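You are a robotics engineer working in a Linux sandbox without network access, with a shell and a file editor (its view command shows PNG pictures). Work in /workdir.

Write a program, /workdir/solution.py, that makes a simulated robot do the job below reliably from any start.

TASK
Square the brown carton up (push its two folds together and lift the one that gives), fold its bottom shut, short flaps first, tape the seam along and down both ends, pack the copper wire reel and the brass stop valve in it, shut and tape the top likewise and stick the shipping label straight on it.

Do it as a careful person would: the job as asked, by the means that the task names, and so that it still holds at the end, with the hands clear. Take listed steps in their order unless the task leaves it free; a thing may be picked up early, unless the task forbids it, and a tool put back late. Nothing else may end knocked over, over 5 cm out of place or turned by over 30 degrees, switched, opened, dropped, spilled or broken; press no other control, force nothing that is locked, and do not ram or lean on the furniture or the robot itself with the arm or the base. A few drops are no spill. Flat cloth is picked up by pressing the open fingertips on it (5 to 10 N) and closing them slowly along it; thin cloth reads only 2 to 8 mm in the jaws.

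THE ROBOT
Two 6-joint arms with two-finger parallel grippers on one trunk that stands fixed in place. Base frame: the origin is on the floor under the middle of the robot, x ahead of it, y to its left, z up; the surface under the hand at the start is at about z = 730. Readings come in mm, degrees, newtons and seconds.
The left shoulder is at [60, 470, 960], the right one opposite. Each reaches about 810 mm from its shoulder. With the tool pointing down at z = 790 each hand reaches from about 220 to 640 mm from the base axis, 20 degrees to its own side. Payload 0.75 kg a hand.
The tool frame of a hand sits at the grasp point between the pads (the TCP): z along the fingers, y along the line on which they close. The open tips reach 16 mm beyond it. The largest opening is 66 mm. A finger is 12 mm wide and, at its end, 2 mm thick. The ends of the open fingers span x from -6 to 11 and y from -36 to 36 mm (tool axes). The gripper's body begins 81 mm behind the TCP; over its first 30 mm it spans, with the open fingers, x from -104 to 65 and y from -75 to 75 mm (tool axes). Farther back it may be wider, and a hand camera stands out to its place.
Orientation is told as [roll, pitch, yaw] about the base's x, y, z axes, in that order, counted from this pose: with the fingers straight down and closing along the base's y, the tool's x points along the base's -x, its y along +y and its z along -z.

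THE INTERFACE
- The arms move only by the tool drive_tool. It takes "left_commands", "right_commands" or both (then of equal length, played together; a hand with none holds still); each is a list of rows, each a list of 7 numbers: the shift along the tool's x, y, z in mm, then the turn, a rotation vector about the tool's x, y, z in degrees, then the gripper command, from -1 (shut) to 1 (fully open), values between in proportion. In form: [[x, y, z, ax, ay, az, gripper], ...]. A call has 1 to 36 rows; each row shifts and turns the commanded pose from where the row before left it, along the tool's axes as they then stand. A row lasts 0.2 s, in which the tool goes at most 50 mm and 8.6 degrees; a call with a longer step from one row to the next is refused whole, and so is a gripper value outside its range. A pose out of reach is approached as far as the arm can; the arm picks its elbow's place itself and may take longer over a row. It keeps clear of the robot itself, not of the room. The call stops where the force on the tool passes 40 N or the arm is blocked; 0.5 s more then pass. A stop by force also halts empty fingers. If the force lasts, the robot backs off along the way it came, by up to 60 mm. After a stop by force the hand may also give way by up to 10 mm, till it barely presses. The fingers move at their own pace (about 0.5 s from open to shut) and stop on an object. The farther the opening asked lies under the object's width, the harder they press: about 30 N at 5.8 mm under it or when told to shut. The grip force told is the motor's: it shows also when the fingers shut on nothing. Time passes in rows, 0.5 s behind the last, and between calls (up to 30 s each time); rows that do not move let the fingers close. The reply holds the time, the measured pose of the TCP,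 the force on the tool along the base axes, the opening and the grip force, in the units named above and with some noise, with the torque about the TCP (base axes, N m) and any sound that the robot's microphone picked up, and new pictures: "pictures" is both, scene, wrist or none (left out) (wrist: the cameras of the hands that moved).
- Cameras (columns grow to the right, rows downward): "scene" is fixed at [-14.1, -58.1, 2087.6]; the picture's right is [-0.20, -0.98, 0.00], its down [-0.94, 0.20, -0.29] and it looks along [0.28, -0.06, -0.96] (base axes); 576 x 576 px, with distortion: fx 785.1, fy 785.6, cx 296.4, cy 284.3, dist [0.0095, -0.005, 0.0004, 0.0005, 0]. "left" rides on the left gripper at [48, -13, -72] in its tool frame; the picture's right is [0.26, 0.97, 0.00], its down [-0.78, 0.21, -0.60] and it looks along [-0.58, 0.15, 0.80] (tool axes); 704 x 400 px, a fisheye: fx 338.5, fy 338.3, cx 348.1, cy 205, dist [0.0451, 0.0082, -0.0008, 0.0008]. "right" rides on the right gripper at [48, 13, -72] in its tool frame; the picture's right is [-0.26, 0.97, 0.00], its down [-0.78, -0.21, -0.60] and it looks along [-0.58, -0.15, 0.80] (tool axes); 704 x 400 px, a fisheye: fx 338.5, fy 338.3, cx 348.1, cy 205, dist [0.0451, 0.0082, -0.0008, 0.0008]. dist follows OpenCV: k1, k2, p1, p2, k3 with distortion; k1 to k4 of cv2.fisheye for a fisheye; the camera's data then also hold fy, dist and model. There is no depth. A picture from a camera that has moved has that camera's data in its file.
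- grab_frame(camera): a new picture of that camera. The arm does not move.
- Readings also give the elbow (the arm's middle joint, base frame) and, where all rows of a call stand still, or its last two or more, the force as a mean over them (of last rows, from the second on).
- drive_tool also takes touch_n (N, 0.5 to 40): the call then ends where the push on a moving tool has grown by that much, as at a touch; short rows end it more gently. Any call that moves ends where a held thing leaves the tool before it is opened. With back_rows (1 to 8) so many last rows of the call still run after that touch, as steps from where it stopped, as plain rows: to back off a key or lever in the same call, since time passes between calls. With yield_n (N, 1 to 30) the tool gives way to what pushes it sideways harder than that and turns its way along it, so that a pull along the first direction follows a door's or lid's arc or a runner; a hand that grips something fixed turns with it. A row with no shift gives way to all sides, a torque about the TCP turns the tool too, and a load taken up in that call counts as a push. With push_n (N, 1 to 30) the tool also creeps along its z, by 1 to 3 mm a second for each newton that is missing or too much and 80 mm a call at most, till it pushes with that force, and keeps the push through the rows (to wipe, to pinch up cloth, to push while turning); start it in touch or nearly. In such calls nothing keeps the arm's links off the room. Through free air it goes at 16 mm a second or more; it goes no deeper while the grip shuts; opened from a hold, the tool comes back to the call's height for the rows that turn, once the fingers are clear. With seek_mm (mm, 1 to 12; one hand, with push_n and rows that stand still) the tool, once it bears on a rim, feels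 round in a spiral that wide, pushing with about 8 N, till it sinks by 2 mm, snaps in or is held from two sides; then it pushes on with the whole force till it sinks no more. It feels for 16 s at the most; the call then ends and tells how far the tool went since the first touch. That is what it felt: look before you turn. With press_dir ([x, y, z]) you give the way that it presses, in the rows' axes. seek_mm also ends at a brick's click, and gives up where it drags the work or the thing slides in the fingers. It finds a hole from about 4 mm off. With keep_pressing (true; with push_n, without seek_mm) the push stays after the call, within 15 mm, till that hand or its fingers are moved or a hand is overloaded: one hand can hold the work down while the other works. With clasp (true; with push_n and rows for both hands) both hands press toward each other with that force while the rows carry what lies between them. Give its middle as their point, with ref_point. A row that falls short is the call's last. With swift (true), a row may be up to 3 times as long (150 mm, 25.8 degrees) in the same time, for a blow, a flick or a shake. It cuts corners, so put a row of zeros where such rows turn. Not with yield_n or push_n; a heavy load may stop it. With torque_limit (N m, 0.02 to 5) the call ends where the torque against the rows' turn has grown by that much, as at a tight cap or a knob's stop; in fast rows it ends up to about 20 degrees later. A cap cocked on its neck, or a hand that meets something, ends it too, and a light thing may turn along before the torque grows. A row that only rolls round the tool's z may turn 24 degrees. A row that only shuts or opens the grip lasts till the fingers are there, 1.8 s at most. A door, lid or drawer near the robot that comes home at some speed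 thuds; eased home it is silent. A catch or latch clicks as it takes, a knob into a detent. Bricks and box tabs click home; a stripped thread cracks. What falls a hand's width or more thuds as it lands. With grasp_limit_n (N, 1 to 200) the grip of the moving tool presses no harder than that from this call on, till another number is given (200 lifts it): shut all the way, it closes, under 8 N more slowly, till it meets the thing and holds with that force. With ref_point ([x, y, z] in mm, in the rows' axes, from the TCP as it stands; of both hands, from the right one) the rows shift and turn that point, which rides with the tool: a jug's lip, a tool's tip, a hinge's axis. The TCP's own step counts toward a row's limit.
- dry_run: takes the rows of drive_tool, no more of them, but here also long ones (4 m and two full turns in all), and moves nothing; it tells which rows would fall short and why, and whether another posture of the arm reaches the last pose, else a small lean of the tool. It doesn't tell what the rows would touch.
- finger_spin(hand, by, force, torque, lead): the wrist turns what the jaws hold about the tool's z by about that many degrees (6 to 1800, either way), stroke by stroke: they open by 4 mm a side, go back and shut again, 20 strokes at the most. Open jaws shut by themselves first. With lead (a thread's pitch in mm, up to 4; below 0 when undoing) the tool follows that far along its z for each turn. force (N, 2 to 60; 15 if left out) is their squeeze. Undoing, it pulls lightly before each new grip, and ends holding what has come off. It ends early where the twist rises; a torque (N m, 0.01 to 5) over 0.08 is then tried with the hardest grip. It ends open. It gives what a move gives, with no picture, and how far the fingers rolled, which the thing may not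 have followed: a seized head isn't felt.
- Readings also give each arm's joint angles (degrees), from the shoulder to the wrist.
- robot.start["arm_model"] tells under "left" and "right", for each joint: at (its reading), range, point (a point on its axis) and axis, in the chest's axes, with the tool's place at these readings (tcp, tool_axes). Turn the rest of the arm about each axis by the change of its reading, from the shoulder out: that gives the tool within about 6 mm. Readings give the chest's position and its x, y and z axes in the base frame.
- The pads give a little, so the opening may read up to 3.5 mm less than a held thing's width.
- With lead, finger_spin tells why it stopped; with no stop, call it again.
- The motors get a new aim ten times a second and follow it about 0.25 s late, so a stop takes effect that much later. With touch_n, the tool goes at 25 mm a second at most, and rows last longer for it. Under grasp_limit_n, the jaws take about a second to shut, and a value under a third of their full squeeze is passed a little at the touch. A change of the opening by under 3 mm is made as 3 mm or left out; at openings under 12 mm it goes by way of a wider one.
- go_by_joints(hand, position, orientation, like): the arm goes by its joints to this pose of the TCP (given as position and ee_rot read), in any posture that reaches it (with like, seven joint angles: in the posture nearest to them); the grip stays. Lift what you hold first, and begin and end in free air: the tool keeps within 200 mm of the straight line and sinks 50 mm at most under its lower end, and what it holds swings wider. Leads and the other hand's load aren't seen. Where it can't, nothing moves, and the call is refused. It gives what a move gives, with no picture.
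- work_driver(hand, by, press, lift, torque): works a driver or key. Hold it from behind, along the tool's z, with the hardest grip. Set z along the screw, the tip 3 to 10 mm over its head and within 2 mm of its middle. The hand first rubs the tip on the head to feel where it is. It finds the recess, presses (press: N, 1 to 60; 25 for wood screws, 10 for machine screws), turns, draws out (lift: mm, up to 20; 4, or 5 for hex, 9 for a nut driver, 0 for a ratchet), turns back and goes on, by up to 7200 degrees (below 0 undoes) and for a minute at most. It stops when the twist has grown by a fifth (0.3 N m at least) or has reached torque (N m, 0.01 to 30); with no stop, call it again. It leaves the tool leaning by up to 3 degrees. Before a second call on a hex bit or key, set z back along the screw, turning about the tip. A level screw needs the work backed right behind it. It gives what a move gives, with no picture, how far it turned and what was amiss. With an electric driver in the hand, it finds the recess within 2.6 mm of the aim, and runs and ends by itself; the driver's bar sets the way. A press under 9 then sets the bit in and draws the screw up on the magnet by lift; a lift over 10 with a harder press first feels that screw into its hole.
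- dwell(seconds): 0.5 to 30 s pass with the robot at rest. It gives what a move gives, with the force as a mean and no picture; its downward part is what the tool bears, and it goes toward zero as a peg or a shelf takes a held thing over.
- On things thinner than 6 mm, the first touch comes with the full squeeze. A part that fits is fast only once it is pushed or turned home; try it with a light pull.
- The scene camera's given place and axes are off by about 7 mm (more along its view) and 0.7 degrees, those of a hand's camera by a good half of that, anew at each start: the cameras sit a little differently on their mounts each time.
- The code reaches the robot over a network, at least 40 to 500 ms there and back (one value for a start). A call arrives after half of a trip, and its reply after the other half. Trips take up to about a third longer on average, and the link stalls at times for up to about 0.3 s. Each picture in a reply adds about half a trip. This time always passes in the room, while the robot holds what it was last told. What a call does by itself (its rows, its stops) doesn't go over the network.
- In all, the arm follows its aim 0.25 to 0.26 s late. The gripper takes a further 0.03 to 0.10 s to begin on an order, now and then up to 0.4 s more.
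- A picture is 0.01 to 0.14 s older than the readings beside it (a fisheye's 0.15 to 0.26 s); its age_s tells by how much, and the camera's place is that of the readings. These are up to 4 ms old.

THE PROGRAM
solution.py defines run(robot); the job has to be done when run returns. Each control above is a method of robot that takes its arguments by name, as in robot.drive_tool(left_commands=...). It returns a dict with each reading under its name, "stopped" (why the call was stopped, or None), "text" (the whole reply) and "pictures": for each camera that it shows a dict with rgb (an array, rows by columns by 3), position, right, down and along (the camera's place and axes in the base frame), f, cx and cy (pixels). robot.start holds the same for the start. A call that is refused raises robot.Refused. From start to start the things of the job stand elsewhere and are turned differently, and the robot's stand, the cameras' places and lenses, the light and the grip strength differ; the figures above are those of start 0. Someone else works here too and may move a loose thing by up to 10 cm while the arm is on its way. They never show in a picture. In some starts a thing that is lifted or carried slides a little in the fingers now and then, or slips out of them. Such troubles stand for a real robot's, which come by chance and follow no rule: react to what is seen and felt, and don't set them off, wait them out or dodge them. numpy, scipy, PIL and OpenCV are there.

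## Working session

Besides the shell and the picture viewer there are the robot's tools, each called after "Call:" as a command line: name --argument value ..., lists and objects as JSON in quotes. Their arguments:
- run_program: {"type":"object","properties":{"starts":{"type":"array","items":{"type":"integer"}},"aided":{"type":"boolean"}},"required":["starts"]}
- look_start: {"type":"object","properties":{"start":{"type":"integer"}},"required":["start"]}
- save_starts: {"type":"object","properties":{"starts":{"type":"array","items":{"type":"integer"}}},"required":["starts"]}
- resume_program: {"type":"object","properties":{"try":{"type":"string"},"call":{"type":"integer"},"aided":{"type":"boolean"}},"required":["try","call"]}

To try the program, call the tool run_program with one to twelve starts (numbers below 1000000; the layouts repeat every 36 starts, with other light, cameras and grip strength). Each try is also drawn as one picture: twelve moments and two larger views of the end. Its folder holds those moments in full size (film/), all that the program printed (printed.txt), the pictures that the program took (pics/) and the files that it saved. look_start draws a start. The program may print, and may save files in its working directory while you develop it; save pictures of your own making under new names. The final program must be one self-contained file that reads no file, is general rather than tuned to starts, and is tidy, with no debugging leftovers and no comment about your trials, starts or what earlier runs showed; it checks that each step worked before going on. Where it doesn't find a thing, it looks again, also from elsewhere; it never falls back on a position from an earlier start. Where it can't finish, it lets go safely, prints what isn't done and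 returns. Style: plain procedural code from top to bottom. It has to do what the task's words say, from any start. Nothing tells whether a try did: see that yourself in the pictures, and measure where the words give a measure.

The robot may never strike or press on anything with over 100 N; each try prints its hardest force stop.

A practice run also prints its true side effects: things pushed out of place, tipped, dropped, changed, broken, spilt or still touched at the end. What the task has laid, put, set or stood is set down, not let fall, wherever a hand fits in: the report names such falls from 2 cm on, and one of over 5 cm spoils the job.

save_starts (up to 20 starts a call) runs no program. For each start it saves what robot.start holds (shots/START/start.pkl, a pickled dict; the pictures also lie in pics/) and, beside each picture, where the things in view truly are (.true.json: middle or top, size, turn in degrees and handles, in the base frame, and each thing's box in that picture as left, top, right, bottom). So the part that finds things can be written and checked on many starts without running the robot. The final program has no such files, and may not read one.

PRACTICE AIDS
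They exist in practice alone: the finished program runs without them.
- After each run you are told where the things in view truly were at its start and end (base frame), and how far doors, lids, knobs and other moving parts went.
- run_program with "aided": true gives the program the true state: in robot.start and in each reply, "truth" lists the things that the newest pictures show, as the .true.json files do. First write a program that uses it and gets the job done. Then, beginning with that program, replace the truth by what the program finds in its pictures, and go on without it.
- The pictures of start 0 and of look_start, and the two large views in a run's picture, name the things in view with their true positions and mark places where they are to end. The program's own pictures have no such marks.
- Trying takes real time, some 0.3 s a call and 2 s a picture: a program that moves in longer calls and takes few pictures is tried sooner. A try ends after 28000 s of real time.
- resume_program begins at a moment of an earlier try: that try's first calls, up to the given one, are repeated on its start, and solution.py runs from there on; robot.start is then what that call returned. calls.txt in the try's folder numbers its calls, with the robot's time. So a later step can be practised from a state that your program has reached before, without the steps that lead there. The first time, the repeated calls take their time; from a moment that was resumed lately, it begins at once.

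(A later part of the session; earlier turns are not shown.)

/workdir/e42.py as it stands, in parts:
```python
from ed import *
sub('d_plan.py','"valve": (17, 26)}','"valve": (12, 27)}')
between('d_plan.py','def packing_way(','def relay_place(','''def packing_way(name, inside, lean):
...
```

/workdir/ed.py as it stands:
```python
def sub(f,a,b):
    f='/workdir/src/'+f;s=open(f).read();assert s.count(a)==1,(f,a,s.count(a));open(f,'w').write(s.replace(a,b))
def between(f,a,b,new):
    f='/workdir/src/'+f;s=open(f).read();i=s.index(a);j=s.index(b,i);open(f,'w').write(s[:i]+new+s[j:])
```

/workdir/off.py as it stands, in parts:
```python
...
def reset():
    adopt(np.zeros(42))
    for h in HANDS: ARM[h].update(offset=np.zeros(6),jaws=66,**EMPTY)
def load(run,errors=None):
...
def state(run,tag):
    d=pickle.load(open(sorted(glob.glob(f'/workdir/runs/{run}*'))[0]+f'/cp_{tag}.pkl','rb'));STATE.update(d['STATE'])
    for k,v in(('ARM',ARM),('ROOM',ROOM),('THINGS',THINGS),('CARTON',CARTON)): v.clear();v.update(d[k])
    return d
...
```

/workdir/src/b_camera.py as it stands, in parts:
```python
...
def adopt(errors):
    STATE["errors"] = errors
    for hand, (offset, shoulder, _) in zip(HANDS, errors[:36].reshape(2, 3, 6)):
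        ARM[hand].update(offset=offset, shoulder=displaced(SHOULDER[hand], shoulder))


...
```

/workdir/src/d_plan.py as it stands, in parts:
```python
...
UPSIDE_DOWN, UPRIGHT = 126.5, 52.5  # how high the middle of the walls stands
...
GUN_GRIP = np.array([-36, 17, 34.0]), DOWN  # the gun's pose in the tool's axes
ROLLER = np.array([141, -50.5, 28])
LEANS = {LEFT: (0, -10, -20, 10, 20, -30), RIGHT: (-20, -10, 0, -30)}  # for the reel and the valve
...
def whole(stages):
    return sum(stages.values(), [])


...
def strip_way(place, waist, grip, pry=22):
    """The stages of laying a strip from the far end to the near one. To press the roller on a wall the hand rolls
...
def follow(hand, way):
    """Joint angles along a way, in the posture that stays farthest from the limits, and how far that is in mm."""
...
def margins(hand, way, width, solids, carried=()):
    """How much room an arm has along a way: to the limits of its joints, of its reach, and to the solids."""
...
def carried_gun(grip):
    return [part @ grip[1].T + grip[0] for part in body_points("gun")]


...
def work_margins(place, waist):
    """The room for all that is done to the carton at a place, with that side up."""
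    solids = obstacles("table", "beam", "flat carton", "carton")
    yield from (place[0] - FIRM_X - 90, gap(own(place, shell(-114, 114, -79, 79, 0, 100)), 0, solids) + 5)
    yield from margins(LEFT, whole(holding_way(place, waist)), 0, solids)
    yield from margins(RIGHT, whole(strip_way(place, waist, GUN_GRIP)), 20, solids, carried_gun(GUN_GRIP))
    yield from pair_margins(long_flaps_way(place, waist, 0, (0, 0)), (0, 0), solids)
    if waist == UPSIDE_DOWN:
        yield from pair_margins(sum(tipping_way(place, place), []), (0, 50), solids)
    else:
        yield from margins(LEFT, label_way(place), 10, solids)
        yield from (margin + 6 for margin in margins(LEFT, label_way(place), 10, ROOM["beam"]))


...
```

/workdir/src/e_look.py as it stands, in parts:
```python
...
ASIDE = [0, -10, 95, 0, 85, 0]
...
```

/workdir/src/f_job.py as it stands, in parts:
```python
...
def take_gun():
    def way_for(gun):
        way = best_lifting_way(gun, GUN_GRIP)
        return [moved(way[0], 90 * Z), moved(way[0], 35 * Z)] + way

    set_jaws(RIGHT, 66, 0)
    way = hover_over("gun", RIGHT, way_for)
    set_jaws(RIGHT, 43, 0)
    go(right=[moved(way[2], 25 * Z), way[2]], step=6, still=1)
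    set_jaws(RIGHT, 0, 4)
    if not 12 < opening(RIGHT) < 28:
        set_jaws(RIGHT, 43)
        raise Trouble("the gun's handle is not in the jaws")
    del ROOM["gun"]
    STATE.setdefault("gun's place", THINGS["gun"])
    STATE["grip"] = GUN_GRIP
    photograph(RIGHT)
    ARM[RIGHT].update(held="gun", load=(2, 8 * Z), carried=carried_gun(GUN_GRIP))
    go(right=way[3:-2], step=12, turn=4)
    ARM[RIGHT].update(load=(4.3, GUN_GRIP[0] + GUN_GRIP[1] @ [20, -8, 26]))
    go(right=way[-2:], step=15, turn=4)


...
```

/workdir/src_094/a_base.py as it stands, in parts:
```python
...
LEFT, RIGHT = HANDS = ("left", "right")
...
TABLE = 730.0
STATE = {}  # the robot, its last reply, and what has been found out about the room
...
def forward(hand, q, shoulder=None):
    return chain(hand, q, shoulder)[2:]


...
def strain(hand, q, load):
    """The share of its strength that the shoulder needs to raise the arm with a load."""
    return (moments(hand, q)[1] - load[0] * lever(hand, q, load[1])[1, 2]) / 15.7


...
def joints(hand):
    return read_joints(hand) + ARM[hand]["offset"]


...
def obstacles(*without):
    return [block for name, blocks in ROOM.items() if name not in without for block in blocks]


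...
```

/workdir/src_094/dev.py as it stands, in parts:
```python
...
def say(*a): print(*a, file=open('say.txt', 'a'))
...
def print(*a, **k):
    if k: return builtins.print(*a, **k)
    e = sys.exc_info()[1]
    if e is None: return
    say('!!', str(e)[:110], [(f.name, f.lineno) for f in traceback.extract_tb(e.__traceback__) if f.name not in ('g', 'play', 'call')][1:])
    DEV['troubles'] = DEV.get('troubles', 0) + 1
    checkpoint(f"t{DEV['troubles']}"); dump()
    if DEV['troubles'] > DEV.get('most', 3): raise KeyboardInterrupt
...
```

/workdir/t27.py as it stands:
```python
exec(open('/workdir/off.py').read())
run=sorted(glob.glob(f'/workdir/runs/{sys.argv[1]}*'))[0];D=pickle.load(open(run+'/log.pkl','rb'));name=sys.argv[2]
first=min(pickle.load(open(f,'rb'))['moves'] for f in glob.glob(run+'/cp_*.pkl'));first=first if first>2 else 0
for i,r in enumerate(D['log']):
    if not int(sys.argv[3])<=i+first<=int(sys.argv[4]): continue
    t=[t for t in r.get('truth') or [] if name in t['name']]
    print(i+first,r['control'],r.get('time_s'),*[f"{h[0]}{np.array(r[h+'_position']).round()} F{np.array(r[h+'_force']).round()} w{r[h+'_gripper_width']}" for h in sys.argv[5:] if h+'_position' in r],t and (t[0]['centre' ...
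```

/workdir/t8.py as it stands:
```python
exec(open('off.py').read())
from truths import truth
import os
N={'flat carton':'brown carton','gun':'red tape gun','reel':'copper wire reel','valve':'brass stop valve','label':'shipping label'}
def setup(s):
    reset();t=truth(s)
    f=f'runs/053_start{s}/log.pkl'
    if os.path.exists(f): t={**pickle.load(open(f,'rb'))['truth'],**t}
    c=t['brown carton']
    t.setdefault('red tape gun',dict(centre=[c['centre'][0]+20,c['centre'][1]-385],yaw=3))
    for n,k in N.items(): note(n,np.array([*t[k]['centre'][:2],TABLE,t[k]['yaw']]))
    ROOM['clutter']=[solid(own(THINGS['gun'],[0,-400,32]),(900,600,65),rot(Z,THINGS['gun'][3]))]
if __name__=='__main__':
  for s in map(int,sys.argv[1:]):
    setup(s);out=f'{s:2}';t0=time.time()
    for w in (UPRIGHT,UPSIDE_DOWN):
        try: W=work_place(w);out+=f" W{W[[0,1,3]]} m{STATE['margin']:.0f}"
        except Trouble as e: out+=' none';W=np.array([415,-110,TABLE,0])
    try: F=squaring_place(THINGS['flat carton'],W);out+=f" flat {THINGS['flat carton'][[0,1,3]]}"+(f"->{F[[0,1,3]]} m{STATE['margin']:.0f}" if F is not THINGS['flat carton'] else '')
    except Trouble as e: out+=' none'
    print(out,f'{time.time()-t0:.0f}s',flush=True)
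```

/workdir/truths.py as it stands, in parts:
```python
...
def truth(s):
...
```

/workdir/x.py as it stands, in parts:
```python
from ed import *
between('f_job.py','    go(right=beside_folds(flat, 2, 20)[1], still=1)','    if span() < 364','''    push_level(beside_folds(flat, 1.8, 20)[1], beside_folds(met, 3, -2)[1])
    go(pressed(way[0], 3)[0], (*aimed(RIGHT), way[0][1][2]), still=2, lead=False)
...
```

```bash
cd /workdir && export OMP_NUM_THREADS=1 OPENBLAS_NUM_THREADS=1 && cat > t49.py <<'E'
exec(open('t8.py').read().split('if __name__')[0])
np.set_printoptions(precision=0)
GL=(4.3, GUN_GRIP[0] + GUN_GRIP[1] @ [20, -8, 26])
def st(place,waist):
    run,_=follow(RIGHT,whole(strip_way(place,waist,GUN_GRIP)));return 100*max(strain(RIGHT,q,GL) for q in run)
if __name__=='__main__':
  state('101_start12',3)
  for x in (385,400,415):
    for y in (-35,-65,-95,-125):
      for a in (0,-5,5):
        p=np.array([x,y,TABLE,a]);m=list(work_margins(p,UPSIDE_DOWN));print(p[[0,1,3]],'strain',round(st(p,UPSIDE_DOWN)),'min',round(min(m)),int(np.argmin(m)),len(m))
  print([ (s,truth(s).get('red tape gun',{}).get('centre')) for s in range(36) if 'red tape gun' in truth(s)])
E
python3 t49.py | cut -c1-900
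```

```text
[385. -35.   0.] strain 102 min 10 0 106
[385. -35.  -5.] strain 98 min -2 17 106
[385. -35.   5.] strain 106 min 10 0 106
[385. -65.   0.] strain 99 min 10 0 106
[385. -65.  -5.] strain 95 min 3 17 106
[385. -65.   5.] strain 103 min 10 0 106
[385. -95.   0.] strain 96 min 10 0 106
[385. -95.  -5.] strain 93 min 10 17 106
[385. -95.   5.] strain 100 min 10 0 106
[ 385. -125.    0.] strain 94 min 10 0 106
[ 385. -125.   -5.] strain 90 min 10 0 106
[ 385. -125.    5.] strain 97 min 10 0 106
[400. -35.   0.] strain 105 min 25 0 106
[400. -35.  -5.] strain 101 min 14 17 106
[400. -35.   5.] strain 109 min 18 16 106
[400. -65.   0.] strain 102 min 11 90 106
[400. -65.  -5.] strain 98 min 16 91 106
[400. -65.   5.] strain 105 min 11 90 106
[400. -95.   0.] strain 99 min 10 90 106
[400. -95.  -5.] strain 95 min 15 91 106
[400. -95.   5.] strain 103 min 10 90 106
[ 400. -125.    0.] strain 97 min 10 90 106
[ 400. -125.   -5.] strain 93 min 13 91 106
[ 400. -125.    5.] strain 100 min 10 90 106
[415. -35.   0.] strain 108 min 26 16 106
[415. -35.  -5.] strain 104 min 26 90 106
[415. -35.   5.] strain 112 min 5 16 106
[415. -65.   0.] strain 105 min 10 90 106
[415. -65.  -5.] strain 101 min 11 90 106
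[415. -65.   5.] strain 108 min 10 90 106
[415. -95.   0.] strain 102 min 10 91 106
[415. -95.  -5.] strain 98 min 10 91 106
[415. -95.   5.] strain 105 min 10 91 106
[ 415. -125.    0.] strain 99 min 10 91 106
[ 415. -125.   -5.] strain 96 min 10 90 106
[ 415. -125.    5.] strain 103 min 11 90 106
[(5, [463.0, -476.0, 759.0]), (12, [437.0, -321.0, 759.0]), (16, [448.0, -501.0, 759.0]), (23, [410.0, -508.0, 759.0]), (32, [509.0, -512.0, 759.0])]
```

```bash
cd /workdir && python3 - <<'E'
from ed import *
sub('d_plan.py','''    yield from margins(RIGHT, whole(strip_way(place, waist, GUN_GRIP)), 20, solids, carried_gun(GUN_GRIP))
''','''    strip = whole(strip_way(place, waist, GUN_GRIP))
    yield from margins(RIGHT, strip, 20, obstacles("table", "beam", "flat carton", "carton", "gun"), carried_gun(GUN_GRIP))
    yield 600 * (1.055 - max(strain(RIGHT, q, GUN_LOAD) for q in follow(RIGHT, strip)[0] or [ASIDE]))
''')
sub('d_plan.py','''ROLLER = np.array''','''GUN_LOAD = 4.3, GUN_GRIP[0] + GUN_GRIP[1] @ [20, -8, 26]
ROLLER = np.array''')
sub('f_job.py','load=(4.3, GUN_GRIP[0] + GUN_GRIP[1] @ [20, -8, 26])','load=GUN_LOAD')
E
sed -n '/== 3/,$p' runs/101_start19/say.txt | cut -c1-170 | grep -v "^   seen" | head -60; python3 t27.py 101_start19 'red tape gun' 166 240 right | grep -v "grab_frame" | cut -c1-130 | awk 'NR<26 || NR>42'
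```

```text
== 3 call 150 t432.2
   spot gun [ 499. -448.    3.] err [-6.1, 1.0, -1.2] sc 0.70
   spot gun [ 500. -448.    4.] err [-5.1, 0.7, -0.1] sc 0.68
   take_gun #169 w 0.0 21.7
   press_on_wall #180 T-0.80 w24.5 rip
   #183 t531.5 stopped in row 33 (right hand): the held thing left the tool; the commanded pose is now the measured one rip, rip, rip, rip, snap
!! a move was cut short (stopped in row 33 (right hand): the held thing left the tool; the commanded pose is now  [('tape_seam', 1781), ('lay_strip', 1758), ('go', 281)]
== t1 call 185 t533.8
!! moved #196 brown carton [414.0, -32.0, 856.0] -178.0 -> [414.0, -47.0, 857.0] -178.0 tilt 91 hand 190
!! moved #196 red tape gun [345.0, -162.0, 935.0] 4.0 -> [372.0, -206.0, 940.0] 12.0 tilt 173 hand 134
!! moved #199 brown carton [414.0, -47.0, 857.0] -178.0 -> [414.0, -20.0, 856.0] -180.0 tilt 90 hand 262
   #199 t574.7  thud
   spot label [546. 117. -82.] err [-3.8, -1.7, -0.1] sc 0.86
   spot reel [345. 133.  -8.] err [-2.8, -0.4, -67.4] sc 0.73
   spot valve [393.  66.  12.] err [-3.2, -1.6, 8.0] sc 0.76
   spot gun [ 463. -426.   12.] err [-5.2, 1.3, -0.3] sc 0.81
   spot gun [ 463. -425.   12.] err [-4.8, 1.7, -0.3] sc 0.69
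   spot gun [ 462. -425.   13.] err [-5.5, 1.7, 0.6] sc 0.66
   #238 t657.2 stopped in row 12 (right hand): the held thing left the tool; the commanded pose is now the measured one 
!! a move was cut short (stopped in row 12 (right hand): the held thing left the tool; the commanded pose is now  [('tape_seam', 1780), ('take_gun', 1713), ('go', 281)]
== t2 call 240 t659.4
   spot label [546. 117. -82.] err [-3.8, -1.7, -0.4] sc 0.88
   spot reel [345. 133.   8.] err [-2.8, -0.4, -50.6] sc 0.75
   spot valve [393.  66.  11.] err [-3.2, -1.6, 7.0] sc 0.77
   spot gun [ 430. -350.    2.] err [-4.2, 0.3, 0.2] sc 0.84
   spot gun [ 430. -349.    2.] err [-3.8, 1.3, -0.4] sc 0.68
   spot gun [ 429. -348.    3.] err [-4.5, 1.7, 0.7] sc 0.67
   take_gun #294 w 0.0 21.7
   press_on_wall #303 T-0.78 w22.9 rip, rip, rip, rip, snapthudrip
   press_on_wall #312 T0.84 w22.3 rip, rip, rip, rip, riprip, rip, rip, riprip
   #316 t844.8  snap
   lay_strip #318 w 0.0 23.2
   put_gun_back #324 w 0.0 42.8
   tape_shown #336 [72. 68. 61. 61. 48. 38. 33. 29. 28. 29. 28. 21. 22. 23. 22. 21. 24. 78. 73. 71. 77. 71. 69.]
== 4 call 336 t903.1
   packing_place #336 [ 400. -140.    5.] m16
   carry #341 w 0.0 49.6
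   carry #350 w 0.0 49.6
== 5 call 354 t967.1
== 6 call 363 t991.4
   look_inside #365 {} [np.float64(0.15), np.float64(0.08)] true [([348.0, 133.0, 749.0], 0), ([396.0, 68.0, 750.0], 0)]
   relay_place #365 [315.  43.   0.] m13
   spot valve [392.  66.  12.] err [-4.3, -2.1, 8.0] sc 0.88
!! moved #370 copper wire reel [348.0, 133.0, 749.0] 59.0 -> [404.0, 133.0, 749.0] 58.0 tilt 0 hand 81
   spot valve [391.  66.   6.] err [-4.9, -2.1, 2.0] sc 0.89
   pick #374 w 31.3 65.7
   relay_place #374 [315.  43.   0.] m13
   set_down #379 w 47.1 65.7
   spot valve [316.  43.  44.] err [-3.4, 0.0, -0.1] sc 0.76
   spot valve [315.  42.  53.] err [-4.0, -0.6, 8.9] sc 0.90
   pick #388 w 47.1 30.7
   set_down #393 w 47.1 46.8
   look_inside #395 {'valve': [-11.0, -28.0, -71]} [np.float64(0.22), np.float64(0.77)] true [([404.0, 133.0, 749.0], 0), ([400.0, -166.0, 754.0], 0)]
   relay_place #395 [315.  67.   0.] m13
   spot reel [400. 133.   8.] err [-3.7, 0.1, -49.6] sc 0.70
   spot reel [400. 133.  12.] err [-3.7, 0.1, -46.0] sc 0.76
   spot reel [400. 133.  11.] err [-3.7, 0.1, -47.2] sc 0.73
   pick #406 w 52.7 65.7
   relay_place #406 [315.  67.   0.] m13
   set_down #411 w 65.7 65.7
167 drive_tool 491.1 r[ 431. -352.  864.] F[ 2. -0.  0.] w21.7 ([487.0, -342.0, 863.0], -23.0, 73)  
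168 drive_tool 492.7 r[ 434. -358.  869.] F[ 1. -0. -0.] w21.7 ([493.0, -353.0, 870.0], -23.0, 82)  
169 drive_tool 495.7 r[ 435. -357.  998.] F[ 1. -0. -8.] w21.7 ([491.0, -352.0, 1000.0], -23.0, 82)  
170 drive_tool 498.9 r[ 554. -102. 1114.] F[-11.  -4.  -6.] w21.7 ([586.0, -85.0, 1096.0], -16.0, 84)  
174 drive_tool 502.1 r[ 555. -102. 1114.] F[-9. -3. -5.] w21.7 ([587.0, -86.0, 1096.0], -16.0, 84)  
175 drive_tool 505.2 r[ 534. -103. 1030.] F[10.  3. -7.] w21.7 ([569.0, -87.0, 1011.0], -22.0, 84)  
176 drive_tool 507.2 r[ 523. -102. 1029.] F[16.  4. -6.] w22.0 ([559.0, -85.0, 1011.0], -21.0, 84)  
177 drive_tool 508.9 r[ 523. -102. 1030.] F[ 9.  2. -7.] w22.3 ([559.0, -86.0, 1011.0], -22.0, 84) rip 
178 drive_tool 510.6 r[ 523. -102. 1030.] F[10.  2. -8.] w22.9 ([559.0, -86.0, 1011.0], -24.0, 84)  
179 drive_tool 512.3 r[ 523. -102. 1031.] F[10.  3. -6.] w23.6 ([560.0, -86.0, 1011.0], -24.0, 84)  
180 drive_tool 514.0 r[ 522. -102. 1031.] F[ 5.  1. -7.] w24.5 ([560.0, -86.0, 1011.0], -24.0, 84)  
181 drive_tool 521.8 r[ 466. -105. 1092.] F[11.  4. -6.] w21.7 ([510.0, -90.0, 1073.0], -17.0, 82) rip, rip 
182 drive_tool 523.5 r[ 466. -106. 1092.] F[10.  4. -6.] w21.7 ([510.0, -91.0, 1073.0], -18.0, 82)  
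183 drive_tool 531.5 r[ 342. -110. 1064.] F[-0. -0.  0.] w0.0 ([346.0, -166.0, 935.0], 4.0, 174) rip, rip, rip, rip, snap stopped 
184 go_by_joints 532.6 r[ 342. -110. 1064.] F[ 0.  0. -0.] w0.0 ([345.0, -166.0, 935.0], 4.0, 174)  
185 go_by_joints 533.8 r[ 342. -110. 1067.] F[ 1. -1. -3.] w0.0 ([345.0, -161.0, 935.0], 4.0, 174)  
186 drive_tool 536.8 r[ 342. -110. 1068.] F[ 1.  0. -2.] w0.0 ([345.0, -162.0, 935.0], 4.0, 174)  
187 drive_tool 539.6 r[ 345. -128. 1120.] F[ 1. -0. -4.] w0.0 ([345.0, -162.0, 935.0], 4.0, 174)  
188 drive_tool 545.4 r[ 404. -476. 1103.] F[ 0.  1. -3.] w66.0 ([345.0, -162.0, 935.0], 4.0, 174)  
189 drive_tool 549.5 r[ 345. -192. 1074.] F[-5. -4. -2.] w66.0 ([345.0, -162.0, 935.0], 4.0, 174)  
193 drive_tool 560.1 r[ 396. -192. 1054.] F[ 5.  2. -0.] w66.0 ([345.0, -162.0, 935.0], 4.0, 174)  
196 drive_tool 568.5 r[ 494. -168.  980.] F[-15.  -6.  25.] w66.0 ([372.0, -206.0, 940.0], 12.0, 173)  
199 drive_tool 574.7 r[ 436. -245.  989.] F[5. 7. 0.] w66.0 [] thud 
202 drive_tool 578.0 r[ 418. -423. 1016.] F[5. 4. 1.] w66.0 ([468.0, -427.0, 759.0], 12.0, 0)  
205 drive_tool 585.0 r[ 416. -438. 1049.] F[-5.  1. -2.] w66.0 ([468.0, -427.0, 759.0], 12.0, 0)  
```

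```bash
cd /workdir && export OMP_NUM_THREADS=1 OPENBLAS_NUM_THREADS=1 && cat > t50.py <<'E'
exec(open('/workdir/off.py').read())
np.set_printoptions(precision=0)
def gunrel(r):
    t=[t for t in r.get('truth') or [] if 'gun' in t['name']]
    if not t or 'right_position' not in r or r['errors'] is None: return None
    STATE['reply']=r;adopt(r['errors']);p,ax=forward(RIGHT,joints(RIGHT));t=t[0]
    return t,(np.array(t['centre'])-p)@ax,[(np.array(h['centre'] if isinstance(h,dict) else h)-p)@ax for h in t.get('handles',[])]
if __name__=='__main__':
  reset()
  for run in sorted(glob.glob(f'/workdir/runs/{sys.argv[1]}*')):
    D=pickle.load(open(run+'/log.pkl','rb'));L=D['log']
    for line in open(run+'/say.txt'):
        if 'take_gun #' not in line: continue
        i=int(line.split('#')[1].split()[0]);o=f"{run[14:]:12} g{L[i]['right_gripper_force']}"
        k=i
        while L[k]['arm'][RIGHT]['held']=='gun':k-=1
        e=i
        while e<len(L)-1 and L[e+1]['arm'][RIGHT]['held']=='gun':e+=1
        for j in (k-1,k+1,i,i+1,i+12,e-8,e-3,e):
            g=gunrel(L[j]) if j<len(L) else None;o+=f" {g[1]}" if g else ' -'
        print(o)
  print(gunrel(L[i])[0])
E
python3 t50.py 101 | cut -c1-600; sed -n '/== 8/,$p' runs/101_start19/say.txt | cut -c1-150 | head -12;  python3 t27.py 101_start19 'red tape gun' 318 326 right | cut -c1-130; python3 t27.py 101_start19 'red tape gun' 232 241 right | cut -c1-130
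```

```text
101_start10  g32.8 [-34.  22.   3.] [-35.  15.   8.] [-35.  15.   8.] [-38.  15.  10.] [-41.  15.   9.] [-42.  10.   7.] [-44.   9.   8.] [-42.  23.   5.]
101_start11  g32.5 [-26.  13.   3.] [-29.  12.  -1.] [-29.  13.  -2.] [-34.  13.  -2.] [-33.  15.  -1.] [-34.  13.   1.] [-37.   8.   2.] [-31.  13.   5.]
101_start11  g33.4 [-24.  14.   6.] [-27.  12.   1.] [-28.  13.   1.] [-31.  12.   0.] [-31.  14.   2.] [-31.  12.   4.] [-35.   8.   4.] [-29.  14.   6.]
101_start11  g32.8 [-26.  13.   4.] [-29.  12.  -0.] [-29.  13.  -0.] [-33.  12.  -1.] [-32.  14.   2.] [-33.  14.  -0.] [-32.  13.   1.] [-28.  14.   4.]
101_start11  g32.9 [-26.  14.   2.] [-29.  12.  -2.] [-30.  13.  -3.] [-34.  12.  -3.] [-33.  13.   0.] [-33.  13.   1.] [-38.   7.   2.] [-32.  13.   4.]
101_start12  g30.6 [-40.  19.   6.] [-40.  20.  14.] [-40.  19.  14.] [-38.  20.  14.] [-40.  20.  14.] [-40.  20.  14.] [-41.  20.  14.] [-40.  20.  14.]
101_start13  g33.3 [-33.  19.   4.] [-33.  17.   6.] [-33.  16.   7.] [-35.  16.   7.] [-36.  17.   6.] [-37.  13.   6.] [-38.  12.   7.] [-37.  19.   6.]
101_start13  g33.4 [-34.  20.   3.] [-34.  16.   5.] [-34.  17.   6.] [-36.  17.   5.] [-37.  17.   6.] [-39.  13.   6.] [-40.  11.   6.] [-39.  19.   4.]
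101_start15  g33.1 [-32.  14.   4.] [-33.  16.   2.] [-33.  16.   2.] [-34.  15.   3.] [-37.  15.   3.] [-40.  11.   4.] [-41.  10.   2.] [-39.  15.   6.]
101_start15  g33.5 [-35.  14.   5.] [-36.  16.   3.] [-36.  16.   3.] [-36.  15.   4.] [-37.  16.   4.] [-41.   9.   5.] [-42.  10.   3.] [-41.  14.   5.]
101_start16  g20.5 [-34.  18.   5.] [-33.  16.   9.] [-34.  16.   8.] [-37.  14.   8.] [-34.  26.   8.] [-51.  -2.   9.] [-54.  -1.  10.] [-51.  19.   6.]
101_start16  g19.5 [-34.  19.   4.] [-35.  16.   8.] [-34.  16.   7.] [-37.  15.   8.] [-34.  26.   8.] [-50.  -1.   8.] [-53.   3.   7.] [-50.  20.   6.]
101_start17  g31.8 [-35.  19.   4.] [-35.  17.   9.] [-34.  17.   9.] [-36.  16.   9.] [-39.  16.   8.] [-40.  13.   8.] [-44.   9.   9.] [-41.  20.   5.]
101_start17  g31.8 [-38.  19.   1.] [-38.  17.   6.] [-38.  17.   7.] [-38.  16.   6.] [-41.  17.   6.] [-45.   7.   5.] [-48.   7.   5.] [-45.  21.   3.]
101_start18  g33.1 [-37.  23.   5.] [-35.  18.  11.] [-35.  18.  11.] [-34.  15.  12.] [-36.  16.  10.] [-40.  11.   8.] [-42.  13.  11.] [-42.  23.   5.]
101_start18  g33.1 [-36.  23.   5.] [-34.  18.  12.] [-34.  18.  12.] [-33.  16.  12.] [-36.  16.  10.] [-40.  11.   8.] [-41.  13.  11.] [-43.  23.   6.]
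101_start18  g32.3 [-37.  23.   4.] [-36.  18.  11.] [-36.  18.  11.] [-35.  16.  11.] [-39.  17.  11.] [-42.   9.   8.] [-45.  13.  11.] [-46.  23.   5.]
101_start19  g33.1 [-43.  18.   4.] [-37.  19.  29.] [-37.  18.  31.] [-35.  18.  30.] [-41.  20.  26.] [-33.  24.  28.] [-105.  -92.  -46.] [-105.  -96.  -44.]
101_start19  g33.2 [-41.  17.   6.] [-38.  22.  10.] [-38.  21.   9.] [-35.  20.   8.] [-39.  21.   8.] [-44.  13.   9.] [-44.  15.  10.] [-111.   20.    8.]
101_start2   g33.4 [-39.  17.   5.] [-38.  20.   5.] [-38.  20.   5.] [-37.  20.   6.] [-39.  20.   5.] [-41.  18.   4.] [-42.  16.   3.] [-44.  18.   5.]
101_start2   g33.0 [-37.  17.   2.] [-37.  19.   4.] [-38.  20.   4.] [-35.  20.   4.] [-37.  20.   3.] [-41.  14.   2.] [-41.  16.   1.] [-44.  18.   3.]
101_start7   g28.2 [-35.  14.   3.] [-35.  15.   2.] [-38.  16.   2.] [-42.  16.   0.] [-46.  18.   1.] [-52.   9.   4.] [-54.   6.   4.] [-49.  14.   4.]
101_start7   g27.8 [-32.  14.   4.] [-33.  15.   3.] [-32.  16.   3.] [-36.  17.   2.] [-40.  18.   2.] [-46.   6.   5.] [-47.   8.   6.] [-42.  14.   5.]
101_start7   g28.0 [-33.  14.   4.] [-34.  16.   1.] [-35.  16.   2.] [-36.  16.   1.] [-42.  17.   2.] [-46.   8.   5.] [-48.   7.   6.] [-43.  14.   5.]
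101_start8   g25.9 [-39.  17.   5.] [-36.  19.   8.] [-35.  18.   8.] [-34.  18.   8.] [-40.  18.   9.] [-49.   4.  10.] [-49.   6.   9.] [-48.  19.  16.]
101_start8   g26.5 [-39.  18.   5.] [-36.  20.   8.] [-36.  18.   8.] [-36.  18.   8.] [-41.  19.   8.] [-50.   4.  10.] [-48.   7.   9.] [-51.  19.   7.]
{'name': 'red tape gun', 'centre': [485.0, -404.0, 999.0], 'size': [307.0, 125.0, 58.0], 'yaw': -24.0, 'tilt': 90, 'foot_top_z': [856.0, 1143.0], 'handles': [[408.0, -369.0, 1043.0]]}
== 8 call 453 t1230.0
   seen True [400.5, -143.4] yaw 5.6 sh 0 fl [90. 90. 90. 90.] sc 0.35 err [-3.0, -0.9, -0.4] true sh -0 [ 99. 102.  91.  91.] z52
   spot gun [ 566. -436.    7.] err [-5.7, -0.3, 0.6] sc 0.74
!! there is no room to lift the gun [('tape_seam', 1780), ('take_gun', 1701), ('hover_over', 1684), ('way_for', 1697), ('best_lifting_way', 1175), ('c
== t3 call 463 t1266.6
   seen True [400.5, -144.2] yaw 6.2 sh 0 fl [90. 90. 54. 55.] sc 0.44 err [-3.5, -0.7, -0.8] true sh -1 [90. 88. 53. 54.] z52
   spot label [546. 117. -82.] err [-3.8, -1.7, -0.1] sc 0.86
   spot gun [ 567. -435.    6.] err [-5.4, 0.7, -0.2] sc 0.84
   seen True [401.1, -147.7] yaw 7.0 sh 0 fl [90. 90. 90. 90.] sc 0.36 err [-2.9, -1.2, -0.0] true sh -0 [ 99. 102.  91.  91.] z52
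!! there is no room to lift the gun [('tape_seam', 1780), ('take_gun', 1701), ('hover_over', 1684), ('way_for', 1697), ('best_lifting_way', 1175), ('c
== t4 call 507 t1359.5
ERR KeyboardInterrupt() [('accomplish', 1972), ('print', 2089)]
318 drive_tool 853.7 r[ 169. -126. 1118.] F[-0.  1. -8.] w23.2 ([215.0, -122.0, 1097.0], 4.0, 91)  
319 drive_tool 860.1 r[ 438. -357.  999.] F[ 0. -0. -2.] w23.2 ([490.0, -372.0, 994.0], -14.0, 91)  
320 drive_tool 863.5 r[ 438. -358.  877.] F[-5.  2.  3.] w22.9 ([553.0, -384.0, 853.0], -17.0, 90)  
321 drive_tool 871.7 r[ 468. -450.  785.] F[-7. -0.  0.] w21.7 ([570.0, -427.0, 769.0], 3.0, 5)  
322 drive_tool 873.2 r[ 473. -461.  769.] F[1. 2. 7.] w21.7 ([575.0, -435.0, 761.0], 6.0, 4)  
323 drive_tool 875.0 r[ 472. -463.  766.] F[-2.  1.  2.] w42.8 ([572.0, -436.0, 759.0], 6.0, 0)  
324 drive_tool 876.8 r[ 473. -464.  858.] F[-1. -0. -4.] w42.8 ([572.0, -436.0, 759.0], 6.0, 0)  
325 drive_tool 880.8 r[ 342. -196. 1078.] F[ 2. -0. -4.] w65.7 []  
326 grab_frame None []  
232 drive_tool 645.3 r[ 436. -448.  853.] F[-4.  0.  0.] w66.0 ([468.0, -427.0, 759.0], 12.0, 0)  
233 drive_tool 647.4 r[ 437. -447.  801.] F[2. 1. 3.] w66.0 ([468.0, -427.0, 759.0], 12.0, 0)  
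234 grab_frame None ([468.0, -427.0, 759.0], 12.0, 0)  
235 drive_tool 651.0 r[ 437. -447.  765.] F[ 2. -0.  3.] w43.1 ([468.0, -427.0, 759.0], 12.0, 0)  
236 drive_tool 652.9 r[ 438. -447.  765.] F[-3. -0.  4.] w21.7 ([468.0, -425.0, 759.0], 12.0, 0)  
237 grab_frame None ([468.0, -425.0, 759.0], 12.0, 0)  
238 drive_tool 657.2 r[ 395. -340.  799.] F[ 1.  1. -1.] w0.0 ([434.0, -350.0, 759.0], 2.0, 0)  stopped in row 12 (right hand): th
239 go_by_joints 658.3 r[ 395. -340.  799.] F[2. 0. 0.] w0.0 ([434.0, -350.0, 759.0], 2.0, 0)  
240 go_by_joints 659.4 r[ 395. -340.  799.] F[ 2.  1. -2.] w0.0 ([434.0, -350.0, 759.0], 2.0, 0)  
241 drive_tool 662.4 r[ 395. -339.  799.] F[ 2.  0. -2.] w0.0 ([434.0, -350.0, 759.0], 2.0, 0)  
```

```bash
cd /workdir && cat src/e_look.py src/c_find.py
```

```text
# ---------------------------------------------------------------- looking

SURVEY = [[29, -12, 131, 108, 23, 11], [24, 30, 73, 25, 72, -91], [49, 9, 107, -51, 64, -85], [25, -17, 131, -52, 46, -83],
          [-11, -8, 107, 32, 74, -26], [-43, 1, 130, 68, 97, -23], [-1, 18, 76, 39, 93, 32], [22, 34, 54, 3, 83, 34],
          [36, 36, 52, 27, 88, 44]]
ASIDE = [0, -10, 95, 0, 85, 0]
LEAST_SCORE = {"flat carton": 0.27, "reel": 0.45, "valve": 0.42, "gun": 0.42, "label": 0.5}
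CARTON = {}  # the standing carton: its place, waist, shear, the angles of its upper flaps, whether it is lying or taped


def look_around(swing=0):
    """Pictures of the whole table from all sides; swing turns the first joint, for other views than before."""
    views = []
    for k, q in enumerate(np.add(SURVEY, swing * np.eye(6)[0])):
        if min(gap(*outline(hand, q), obstacles()) for hand in HANDS) > 20:
            travel(q, q)
            views += photograph(*HANDS, *["scene"] * (k in (4, 5)))
    return views


def viewpoint(hand, target, eyes):
    """Joint angles at which a hand's camera looks at the target between the open jaws, from the first eye that it can."""
    lens, sight = np.array([48, -13 * SIDE[hand], -72]), frame([-0.44, 0.11 * SIDE[hand], 0.91], X)
    turns = [(target + eye, frame(-eye, -Z) @ rot(Z, roll) @ sight.T) for eye in eyes for roll in (0, 30, -30, 60, -60, 180)]
    pose = choose([(eye - axes @ lens, axes) for eye, axes in turns],
                  lambda pose: margins(hand, [pose], 66, obstacles()), "to look from")
    return entry(hand, [pose])


def look_at(target, swing=0, hands=HANDS, height=230):
    """Pictures of a place by the hands, each from the side of its shoulder, and by the scene camera."""
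    goals = {}
    for hand in hands:
        home = heading(azimuth(SHOULDER[hand][0] - target) - SIDE[hand] * swing)
        goals[hand] = viewpoint(hand, target, [reach * home + height * Z for reach in (170, 220, 280, 340, 420, 500)])
        set_jaws(hand, 66, 0)
    travel(**goals)
    return photograph(*hands, "scene")


def spot(name, views):
    """Searches the views for a thing, first where it was, and notes where it is."""
    views = [dict(view, free=blot(view["free"].copy(), view, corners(ROOM.get("carton", ())))) for view in views]
    searches = [(THINGS[name], (16, 16), 90 if name == "valve" else 10), (THINGS[name], (110, 110), REGIONS[name][2])] if name in THINGS else []
    found = []
    for near, span, swing in searches + [REGIONS[name]]:
        found.append(search(views, SHAPES[name], np.array(near, float), span, swing, 9 if name in GOODS else 11))
        if found[-1][1] > max(LEAST_SCORE[name] + 0.12, 0.45):
            break
    place, score = max(found, key=lambda pair: pair[1])
    STATE["score"] = score
    if score > LEAST_SCORE[name]:
        note(name, place)
    return score > LEAST_SCORE[name]


def find(name, views):
    """Where a thing is, by these views or else by more."""
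    if not spot(name, views) and not any(spot(name, look_around(swing)) for swing in (-8, 8)):
        raise Trouble(f"the {name} is nowhere to be seen")
    return THINGS[name]


def has_moved(name, views):
    """Whether the views fail to show a thing where it was; if they show it elsewhere, that is noted."""
    before = THINGS[name]
    return not spot(name, views) or norm(THINGS[name][:2] - before[:2]) > (15 if name == "flat carton" else 7)


def plates(waist, shear, flaps, lying=False):
    """The wall, the upper flap and the lower flap of each side, in the carton's own axes."""
    sides = []
    for side, angle in enumerate(flaps):
        hinge, inward = side_of(np.zeros(4), waist, side, shear)
        length, height = (146, 93) if side < 2 else (216, 101)
        sides.append([solid(hinge - height / 2 * Z, (4, length + 8, height), frame(Z, inward))])
        for start, up, bend in ((hinge, Z, angle), (hinge - height * Z, -Z, 0 if waist == UPSIDE_DOWN else 90)):
            along = cos(bend) * up + sin(bend) * inward
            sides[-1].append(solid(start + 38 * along, (4, length, 76), frame(along, cos(bend) * inward - sin(bend) * up)))
    turn = rot(Y, -90 * lying)
    return [[(turn @ (middle - waist * Z) + (114 if lying else waist) * Z, turn @ axes, half) for middle, axes, half in side]
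            for side in sides]


def note_carton(**found):
    CARTON.update(found)
    place = CARTON["place"]
    blocks = sum(plates(CARTON["waist"], CARTON["shear"], CARTON["flaps"], CARTON["lying"]), [])
    ROOM["carton"] = [(own(place, middle), rot(Z, place[3]) @ axes, half) for middle, axes, half in blocks]


def carton_shape(state, only=None):
    """The edges of the carton's plates; of one upper flap only, if a side is named."""
    sides = plates(state["waist"], state["shear"], state["flaps"], state["lying"])
    segments = [middle + (np.array(segment)[:, ::-1] * half) @ axes.T
                for middle, axes, half in (sum(sides, []) if only is None else sides[only][1:2])
                for face in (1, -1) for segment in rectangle(-1, 1, -1, 1, face)[:4 if only is None else 3]]
    return [lines(1, segments, 12 if only is None else 6)], [(middle, axes, half + 0.3) for middle, axes, half in sum(sides, [])]


def measure_carton(views, sides=()):
    """Fits the carton's place, its shear and the angles of some upper flaps to the views; tells whether it is there."""
    def best(expected, changes, shape_for, blur):
        scores = [agreement(views, shape_for(expected + change), state["place"][None], blur)[0] for change in changes]
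        return expected + changes[np.argmax(scores - 0.002 * np.abs(changes))]

    state = dict(CARTON, flaps=CARTON["flaps"].copy())
    state["place"], score = max((search(views, carton_shape(state), state["place"], *extent)
                                 for extent in (((16, 16), 8), ((110, 110), 20, 11))), key=lambda pair: pair[1])
    for coarse, blur in ((True, 2), (False, 0.8)):
        if state["shear"]:
            state["shear"] = best(state["shear"], np.arange(-24, 25, 3) if coarse else np.arange(-4, 5),
                                  lambda shear: carton_shape(dict(state, shear=shear)), blur)
        for side in sides:
            changes = np.arange(-45, 142, 3) - state["flaps"][side] if coarse else np.arange(-4, 5)
            state["flaps"][side] = best(state["flaps"][side], changes, lambda angle: carton_shape(
                dict(state, flaps=np.where(np.arange(4) == side, angle, state["flaps"])), side), blur)
        state["place"], score = refine(views, carton_shape(state), state["place"], 2 * blur, blur)
    STATE["score"] = score
    if score > 0.22:
        note_carton(**state)
    return score > 0.22


def look_at_carton(*sides):
    for swing in (0, 25, -20):
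        views = look_at(own(CARTON["place"], (CARTON["waist"] + 50) * Z), swing)
        if measure_carton(views, sides):
            return views
    raise Trouble("the carton is not as it should be")


def look_inside():
    """The places of the reel and the valve, as far as they stand or lie in the open carton."""
    place, found = CARTON["place"], {}
    set_jaws(RIGHT, 66, 0)
    for x in (0, -40, 30):
        travel(ASIDE, viewpoint(RIGHT, place[:3], grid([x], [-10, -40], [300, 330])))
        views = photograph(RIGHT)
        for name in set(GOODS) - set(found):
            for shape, swing, least in (TOPPLED[name], 180, 0.77), (SHAPES[name], REGIONS[name][2], LEAST_SCORE[name] + 0.06):
                foot, score = search(views, shape, place + [0, 0, 6, 0], (85, 55), swing, 9)
                STATE["score " + name] = score
                if score > least:
                    found[name] = foot
                    ROOM.pop(name, None)
        if all(name in found or name in ROOM for name in GOODS):
            break
    return found


def look_at_ends():
    """Pictures of both end walls of the carton."""
    views, place = [], CARTON["place"]
    for s in (1, -1):
        eyes = [rot(Z, place[3]) @ [s * x, -y, z] for x, y, z in ((90, 120, 130), (70, 150, 160), (60, 200, 200), (50, 260, 220))]
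        travel(right=viewpoint(RIGHT, own(place, [114 * s, 0, CARTON["waist"] + 20]), eyes))
        views += photograph(RIGHT)
    return views


def tape_shown(views, tail):
    """Whether the views show tape, against the card beside it, all along the seam and so far down both ends."""
    top = CARTON["waist"] + 52.5
    seam = [((x, 0, top), Z) for x in range(-104, 105, 13)] + [((114 * s, 0, top - z), s * X) for s in (1, -1) for z in (10, 29, tail)]
    points, normals = (np.array(part, float) for part in zip(*seam))
    spots = own(CARTON["place"], points[:, None] + np.array([-12, 12, -42, 42])[:, None] * Y)
    contrast = np.zeros(len(points))
    for view in views:
        pixels = project(view, spots)
        facing = (unit(view["pose"][0] - spots[:, 0]) * (normals @ rot(Z, CARTON["place"][3]).T)).sum(1) > 0.25
        warmth = sample(brightness(view), pixels) @ [1, 0, -1]
        seen = facing & sample(view["free"], pixels).all(1)
        contrast = np.maximum(contrast, seen * (warmth[:, :2].min(1) - warmth[:, 2:].mean(1)))
    STATE["contrast"] = contrast
    return contrast.min() > 0.07


# ---------------------------------------------------------------- finding things
# A shape is a list of marks (cue, weight, points, tangents) in the thing's own axes, and the solids that hide them.
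# A place is (x, y, z, yaw).

def sample(picture, pixels):
    flat = pixels.reshape(-1, 2).astype(np.float32)
    padded = np.resize(flat, (len(flat) // 1000 + 1, 1000, 2))
    values = cv2.remap(picture, padded, None, cv2.INTER_LINEAR)
    return values.reshape(-1, *picture.shape[2:])[:len(flat)].reshape(pixels.shape[:-1] + picture.shape[2:])


def brightness(view):
    return np.log(cv2.GaussianBlur(view["rgb"].astype(np.float32), (0, 0), 0.7) + 8)


def learn_colours(views):
    """Notes the table's colour in each camera; all colours are judged against it."""
    points = grid(np.arange(300, 640, 10), np.arange(-560, 300, 10), [TABLE])
    for camera in (*HANDS, "scene"):
        colours = [sample(brightness(view), project(view, points))[sample(view["free"], project(view, points)) > 0]
                   for view in views if view["camera"] == camera]
        STATE[camera + " colour"] = np.median(np.vstack(colours), 0)


def ramp(value, start, end):
    return np.clip((value - start) / (end - start), 0, 1)


def edge_map(view):
    """Thin edges, each as the cosine and sine of twice its direction."""
    gx, gy = (cv2.Sobel(brightness(view), cv2.CV_32F, k, 1 - k, scale=1 / 8) for k in (1, 0))
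    twice = np.dstack([(gy * gy - gx * gx).mean(2), -2 * (gx * gy).mean(2)])
    power = norm(twice) + 1e-12
    angle = np.arctan2(twice[..., 1], twice[..., 0]) / 2
    here, across = np.dstack(np.indices(power.shape)[::-1]), np.dstack([-np.sin(angle), np.cos(angle)])
    crest = (power >= sample(power, here + across)) & (power > sample(power, here - across)) & (view["free"] > 0)
    return twice * (crest / (power + 0.012**2))[..., None]


def cue_at(view, cue, blur, pixels):
    """How far the pixels show a cue, blurred over so many pixels. The maps are kept as bytes."""
    maps, blurred = view["maps"], view.setdefault("blurred", {})
    if not maps:
        r, g, b = np.moveaxis(brightness(view) - STATE[view["camera"] + " colour"], -1, 0)
        grey, light = ramp(b - r, 0.2, 0.35), ramp((r + g + b) / 3, 0, 0.2)
        cues = dict(red=ramp(r - g, 0.15, 0.35), yellow=ramp(g - b, 0.08, 0.22), grey=grey, white=grey * light,
                    dark=grey * (1 - light), edge=edge_map(view))
        maps.update({name: np.round(127 * values).astype(np.int8) for name, values in cues.items()})
    if (cue, blur) not in blurred:
        smooth = cv2.GaussianBlur(maps[cue] / np.float32(127), (0, 0), blur)
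        blurred[cue, blur] = (128.5 + 127 * (np.tanh(3.5 * blur * smooth) if cue == "edge" else smooth)).astype(np.uint8)
    return sample(blurred[cue, blur], pixels) / np.float32(127) - 128 / 127


def hidden(points, eye, solids):
    covered = np.zeros(len(points), bool)
    for middle, axes, half in solids:
        start, way = (points - middle) @ axes, (eye - points) @ axes + 1e-9
        bounds = np.sort([(0.4 - half - start) / way, (half - 0.4 - start) / way], axis=0)
        covered |= np.maximum(bounds[0].max(1), 0) < np.minimum(bounds[1].min(1), 1)
    return covered


def agreement(views, shape, places, blur):
    """How well the views show a shape at each of the places, from 0 to 1; the blur is in mm."""
    marks, solids = shape
    middle = places.mean(0)
    turns = Rotation.from_rotvec(places[:, 3:] * Z, degrees=True).as_matrix().transpose(0, 2, 1)
    sums = np.zeros((len(marks), 2, len(places)))
    for view in views:
        eye = (view["pose"][0] - middle[:3]) @ rot(Z, middle[3])
        for k, (cue, _, points, tangents) in enumerate(marks):
            seen = ~hidden(points, eye, solids)
            if not seen.any():
                continue
            spots = points[seen] @ turns + places[:, None, :3]
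            pixels = project(view, spots)
            scale = view["f"] / norm(eye - points.mean(0))
            value = cue_at(view, cue, 1.5 ** round(np.log(max(blur * scale, 1)) / np.log(1.5)), pixels)
            if tangents is not None:
                u, v = np.moveaxis(unit(project(view, spots + tangents[seen] @ turns) - pixels + 1e-9), -1, 0)
                value = value[..., 0] * (u * u - v * v) + value[..., 1] * 2 * u * v
            weight = sample(view["free"], pixels) * scale / len(points)
            sums[k] += (weight * value).sum(1), weight.sum(1)
    weights = np.array([mark[1] for mark in marks])
    return weights @ (sums[:, 0] / (sums[:, 1] + 0.15)) / weights[weights > 0].sum()


def refine(views, shape, place, step, turn):
    """Climbs from a place to the best one near it, in ever finer steps."""
    while True:
        for _ in range(4):
            places = place + grid([0, -1, 1], [0, -1, 1], [0], [0, -1, 1]) * [step, step, 0, turn]
            scores = agreement(views, shape, places, step)
            place = places[scores.argmax()]
            if scores.argmax() == 0:
                break
        if step < 0.6:
            return place, scores.max()
        step, turn = step / 2, turn / 2


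def search(views, shape, near, span, swing, step=8):
    """The best place for a shape within span (x, y) and swing of a given one, and its score."""
    turn = min(25, np.degrees(1.3 * step / max(norm(mark[2][:, :2]).max() for mark in shape[0])))
    steps = [np.arange(-(reach // k), reach // k + 1) * k for reach, k in zip([*span, swing], (step, step, turn))]
    shifts = grid(steps[0], steps[1], [0], [0])
    places = [near + shifts + [0, 0, 0, yaw] for yaw in steps[2]]
    sparse = [(cue, weight, points[::3], None if tangents is None else tangents[::3])
              for cue, weight, points, tangents in shape[0]], shape[1]
    scores = np.hstack([agreement(views, sparse, batch, step / 2) for batch in places])
    places, found = np.vstack(places), []
    for _ in range(3):
        best = places[scores.argmax()]
        found.append(refine(views, shape, best, step / 2, turn / 2 * (swing > 0)))
        scores[norm((places - best) * [1, 1, 0, step / turn]) < 2.5 * step] = -1
    return max(found, key=lambda pair: pair[1])


def patch(cue, weight, xs, ys, z):
    return cue, weight, grid(xs, ys, [z]), None


def ring(cue, weight, radius, z, middle=(0, 0)):
    angles = np.arange(0, 360, 15)
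    tangents = heading(angles + 90) if cue == "edge" else None
    return cue, weight, radius * heading(angles) + [*middle, z], tangents


def lines(weight, segments, pitch=8):
    counts = [max(1, round(norm(np.subtract(b, a)) / pitch)) for a, b in segments]
    points = [np.linspace(a, b, 2 * n + 1)[1::2] for (a, b), n in zip(segments, counts)]
    return "edge", weight, np.vstack(points), np.repeat([unit(np.subtract(b, a)) for a, b in segments], counts, 0)


def rectangle(x0, x1, y0, y1, z):
    corners = [(x0, y0, z), (x1, y0, z), (x1, y1, z), (x0, y1, z)]
    return list(zip(corners, corners[1:] + corners[:1]))


def flat_carton():
    """The flat carton: x from its left fold at -112 to its right one at 262."""
    cuts, creases = [((-112, -47, 6), (-112, 47, 6)), ((262, -51, 13), (262, 51, 13))], [((40, -47, 13), (40, 47, 13))]
    for s in (1, -1):
        for (x0, z0), (x1, z1), hinge in (((-108, 8), (38, 13), 47), ((43, 13), (258.5, 13), 51)):
            corners = [(x, s * y, z) for x, y, z in ((x0, hinge, z0), (x0, hinge + 76, z0), (x1, hinge + 76, z1),
                                                     (x1, hinge, z1))]
            cuts += zip(corners, corners[1:])
            creases.append((corners[0], corners[3]))
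    return [lines(3, cuts), lines(1, creases)], []


LABEL_MARGIN = np.r_[-35:-31:2, 33:37:2]
VALVE_ENDS = np.r_[-33:-18:4, 21:36:4]
SHAPES = {
    "flat carton": flat_carton(),
    "reel": ([ring("grey", 1, 12, 38), ring("grey", 2, 22, 38), ring("grey", -2, 35, 38), ring("edge", 3, 27, 38),
              ring("red", 1, 5, 17)], []),
    "valve": ([ring("red", 3, 14, 39), ring("red", -2, 24, 39), ring("edge", 2, 16, 39),
               patch("yellow", 3, VALVE_ENDS, [-7, 0, 7], 19), patch("yellow", -2, VALVE_ENDS, [-26, 26], 19)], []),
    "gun": ([ring("red", 2, 30, 53, (36, 8)), ring("yellow", 1, 46, 53, (36, 8)), ring("red", -1, 46, 53, (36, 8)),
             ring("edge", 2, 37.5, 53, (36, 8)), ring("edge", 1, 55, 53, (36, 8)), ring("edge", 1, 12.5, 53, (141, -51)),
             patch("red", 2, np.arange(-145, -30, 10), [-22, -13], 45), lines(1, rectangle(-152, -25, -27, -8, 44))], []),
    "label": ([patch("white", 2, LABEL_MARGIN, np.arange(-50, 55, 10), 75), lines(3, rectangle(-38, 38, -57, 57, 75)),
               patch("dark", 1, [-48, 48], np.arange(-15, 75, 8), 75), patch("dark", 1, np.arange(-40, 45, 8), [68], 75),
               patch("white", -1, np.arange(-40, 45, 8), [-66, 66], 75)], []),
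}
TOPPLED = {  # the goods on their sides
    "reel": ([patch(cue, 1, [-10, 0, 10], [-13, 13], 40) for cue in ("red", "yellow")], []),
    "valve": (SHAPES["valve"][0][3:] + [patch("red", -3, VALVE_ENDS, [0], 19), patch("red", 2, [-8, 0, 8], [22], 24)], []),
}
HANGING_LABEL = ([(cue, weight, points @ rot(Y, -36), tangents if tangents is None else tangents @ rot(Y, -36))
                  for cue, weight, points, tangents in (  # x runs from the fingertips along the label, which droops
                      patch("white", 2, np.arange(20, 95, 10), LABEL_MARGIN, 0), lines(3, rectangle(5, 99, -38, 38, 0)[:3]),
                      patch("white", -1, np.arange(20, 95, 10), [-48, 48], 0))], [])
REGIONS = {  # where to search first: the middle, and how far from it in x, y and yaw
    "flat carton": ((430, -100, TABLE, -90), (170, 230), 50), "gun": ((480, -470, TABLE, 0), (180, 270), 50),
    "reel": ((420, 150, TABLE, 0), (220, 320), 0), "valve": ((420, 150, TABLE, 0), (220, 320), 90),
    "label": ((530, 150, TABLE, -90), (180, 240), 60),
}
```

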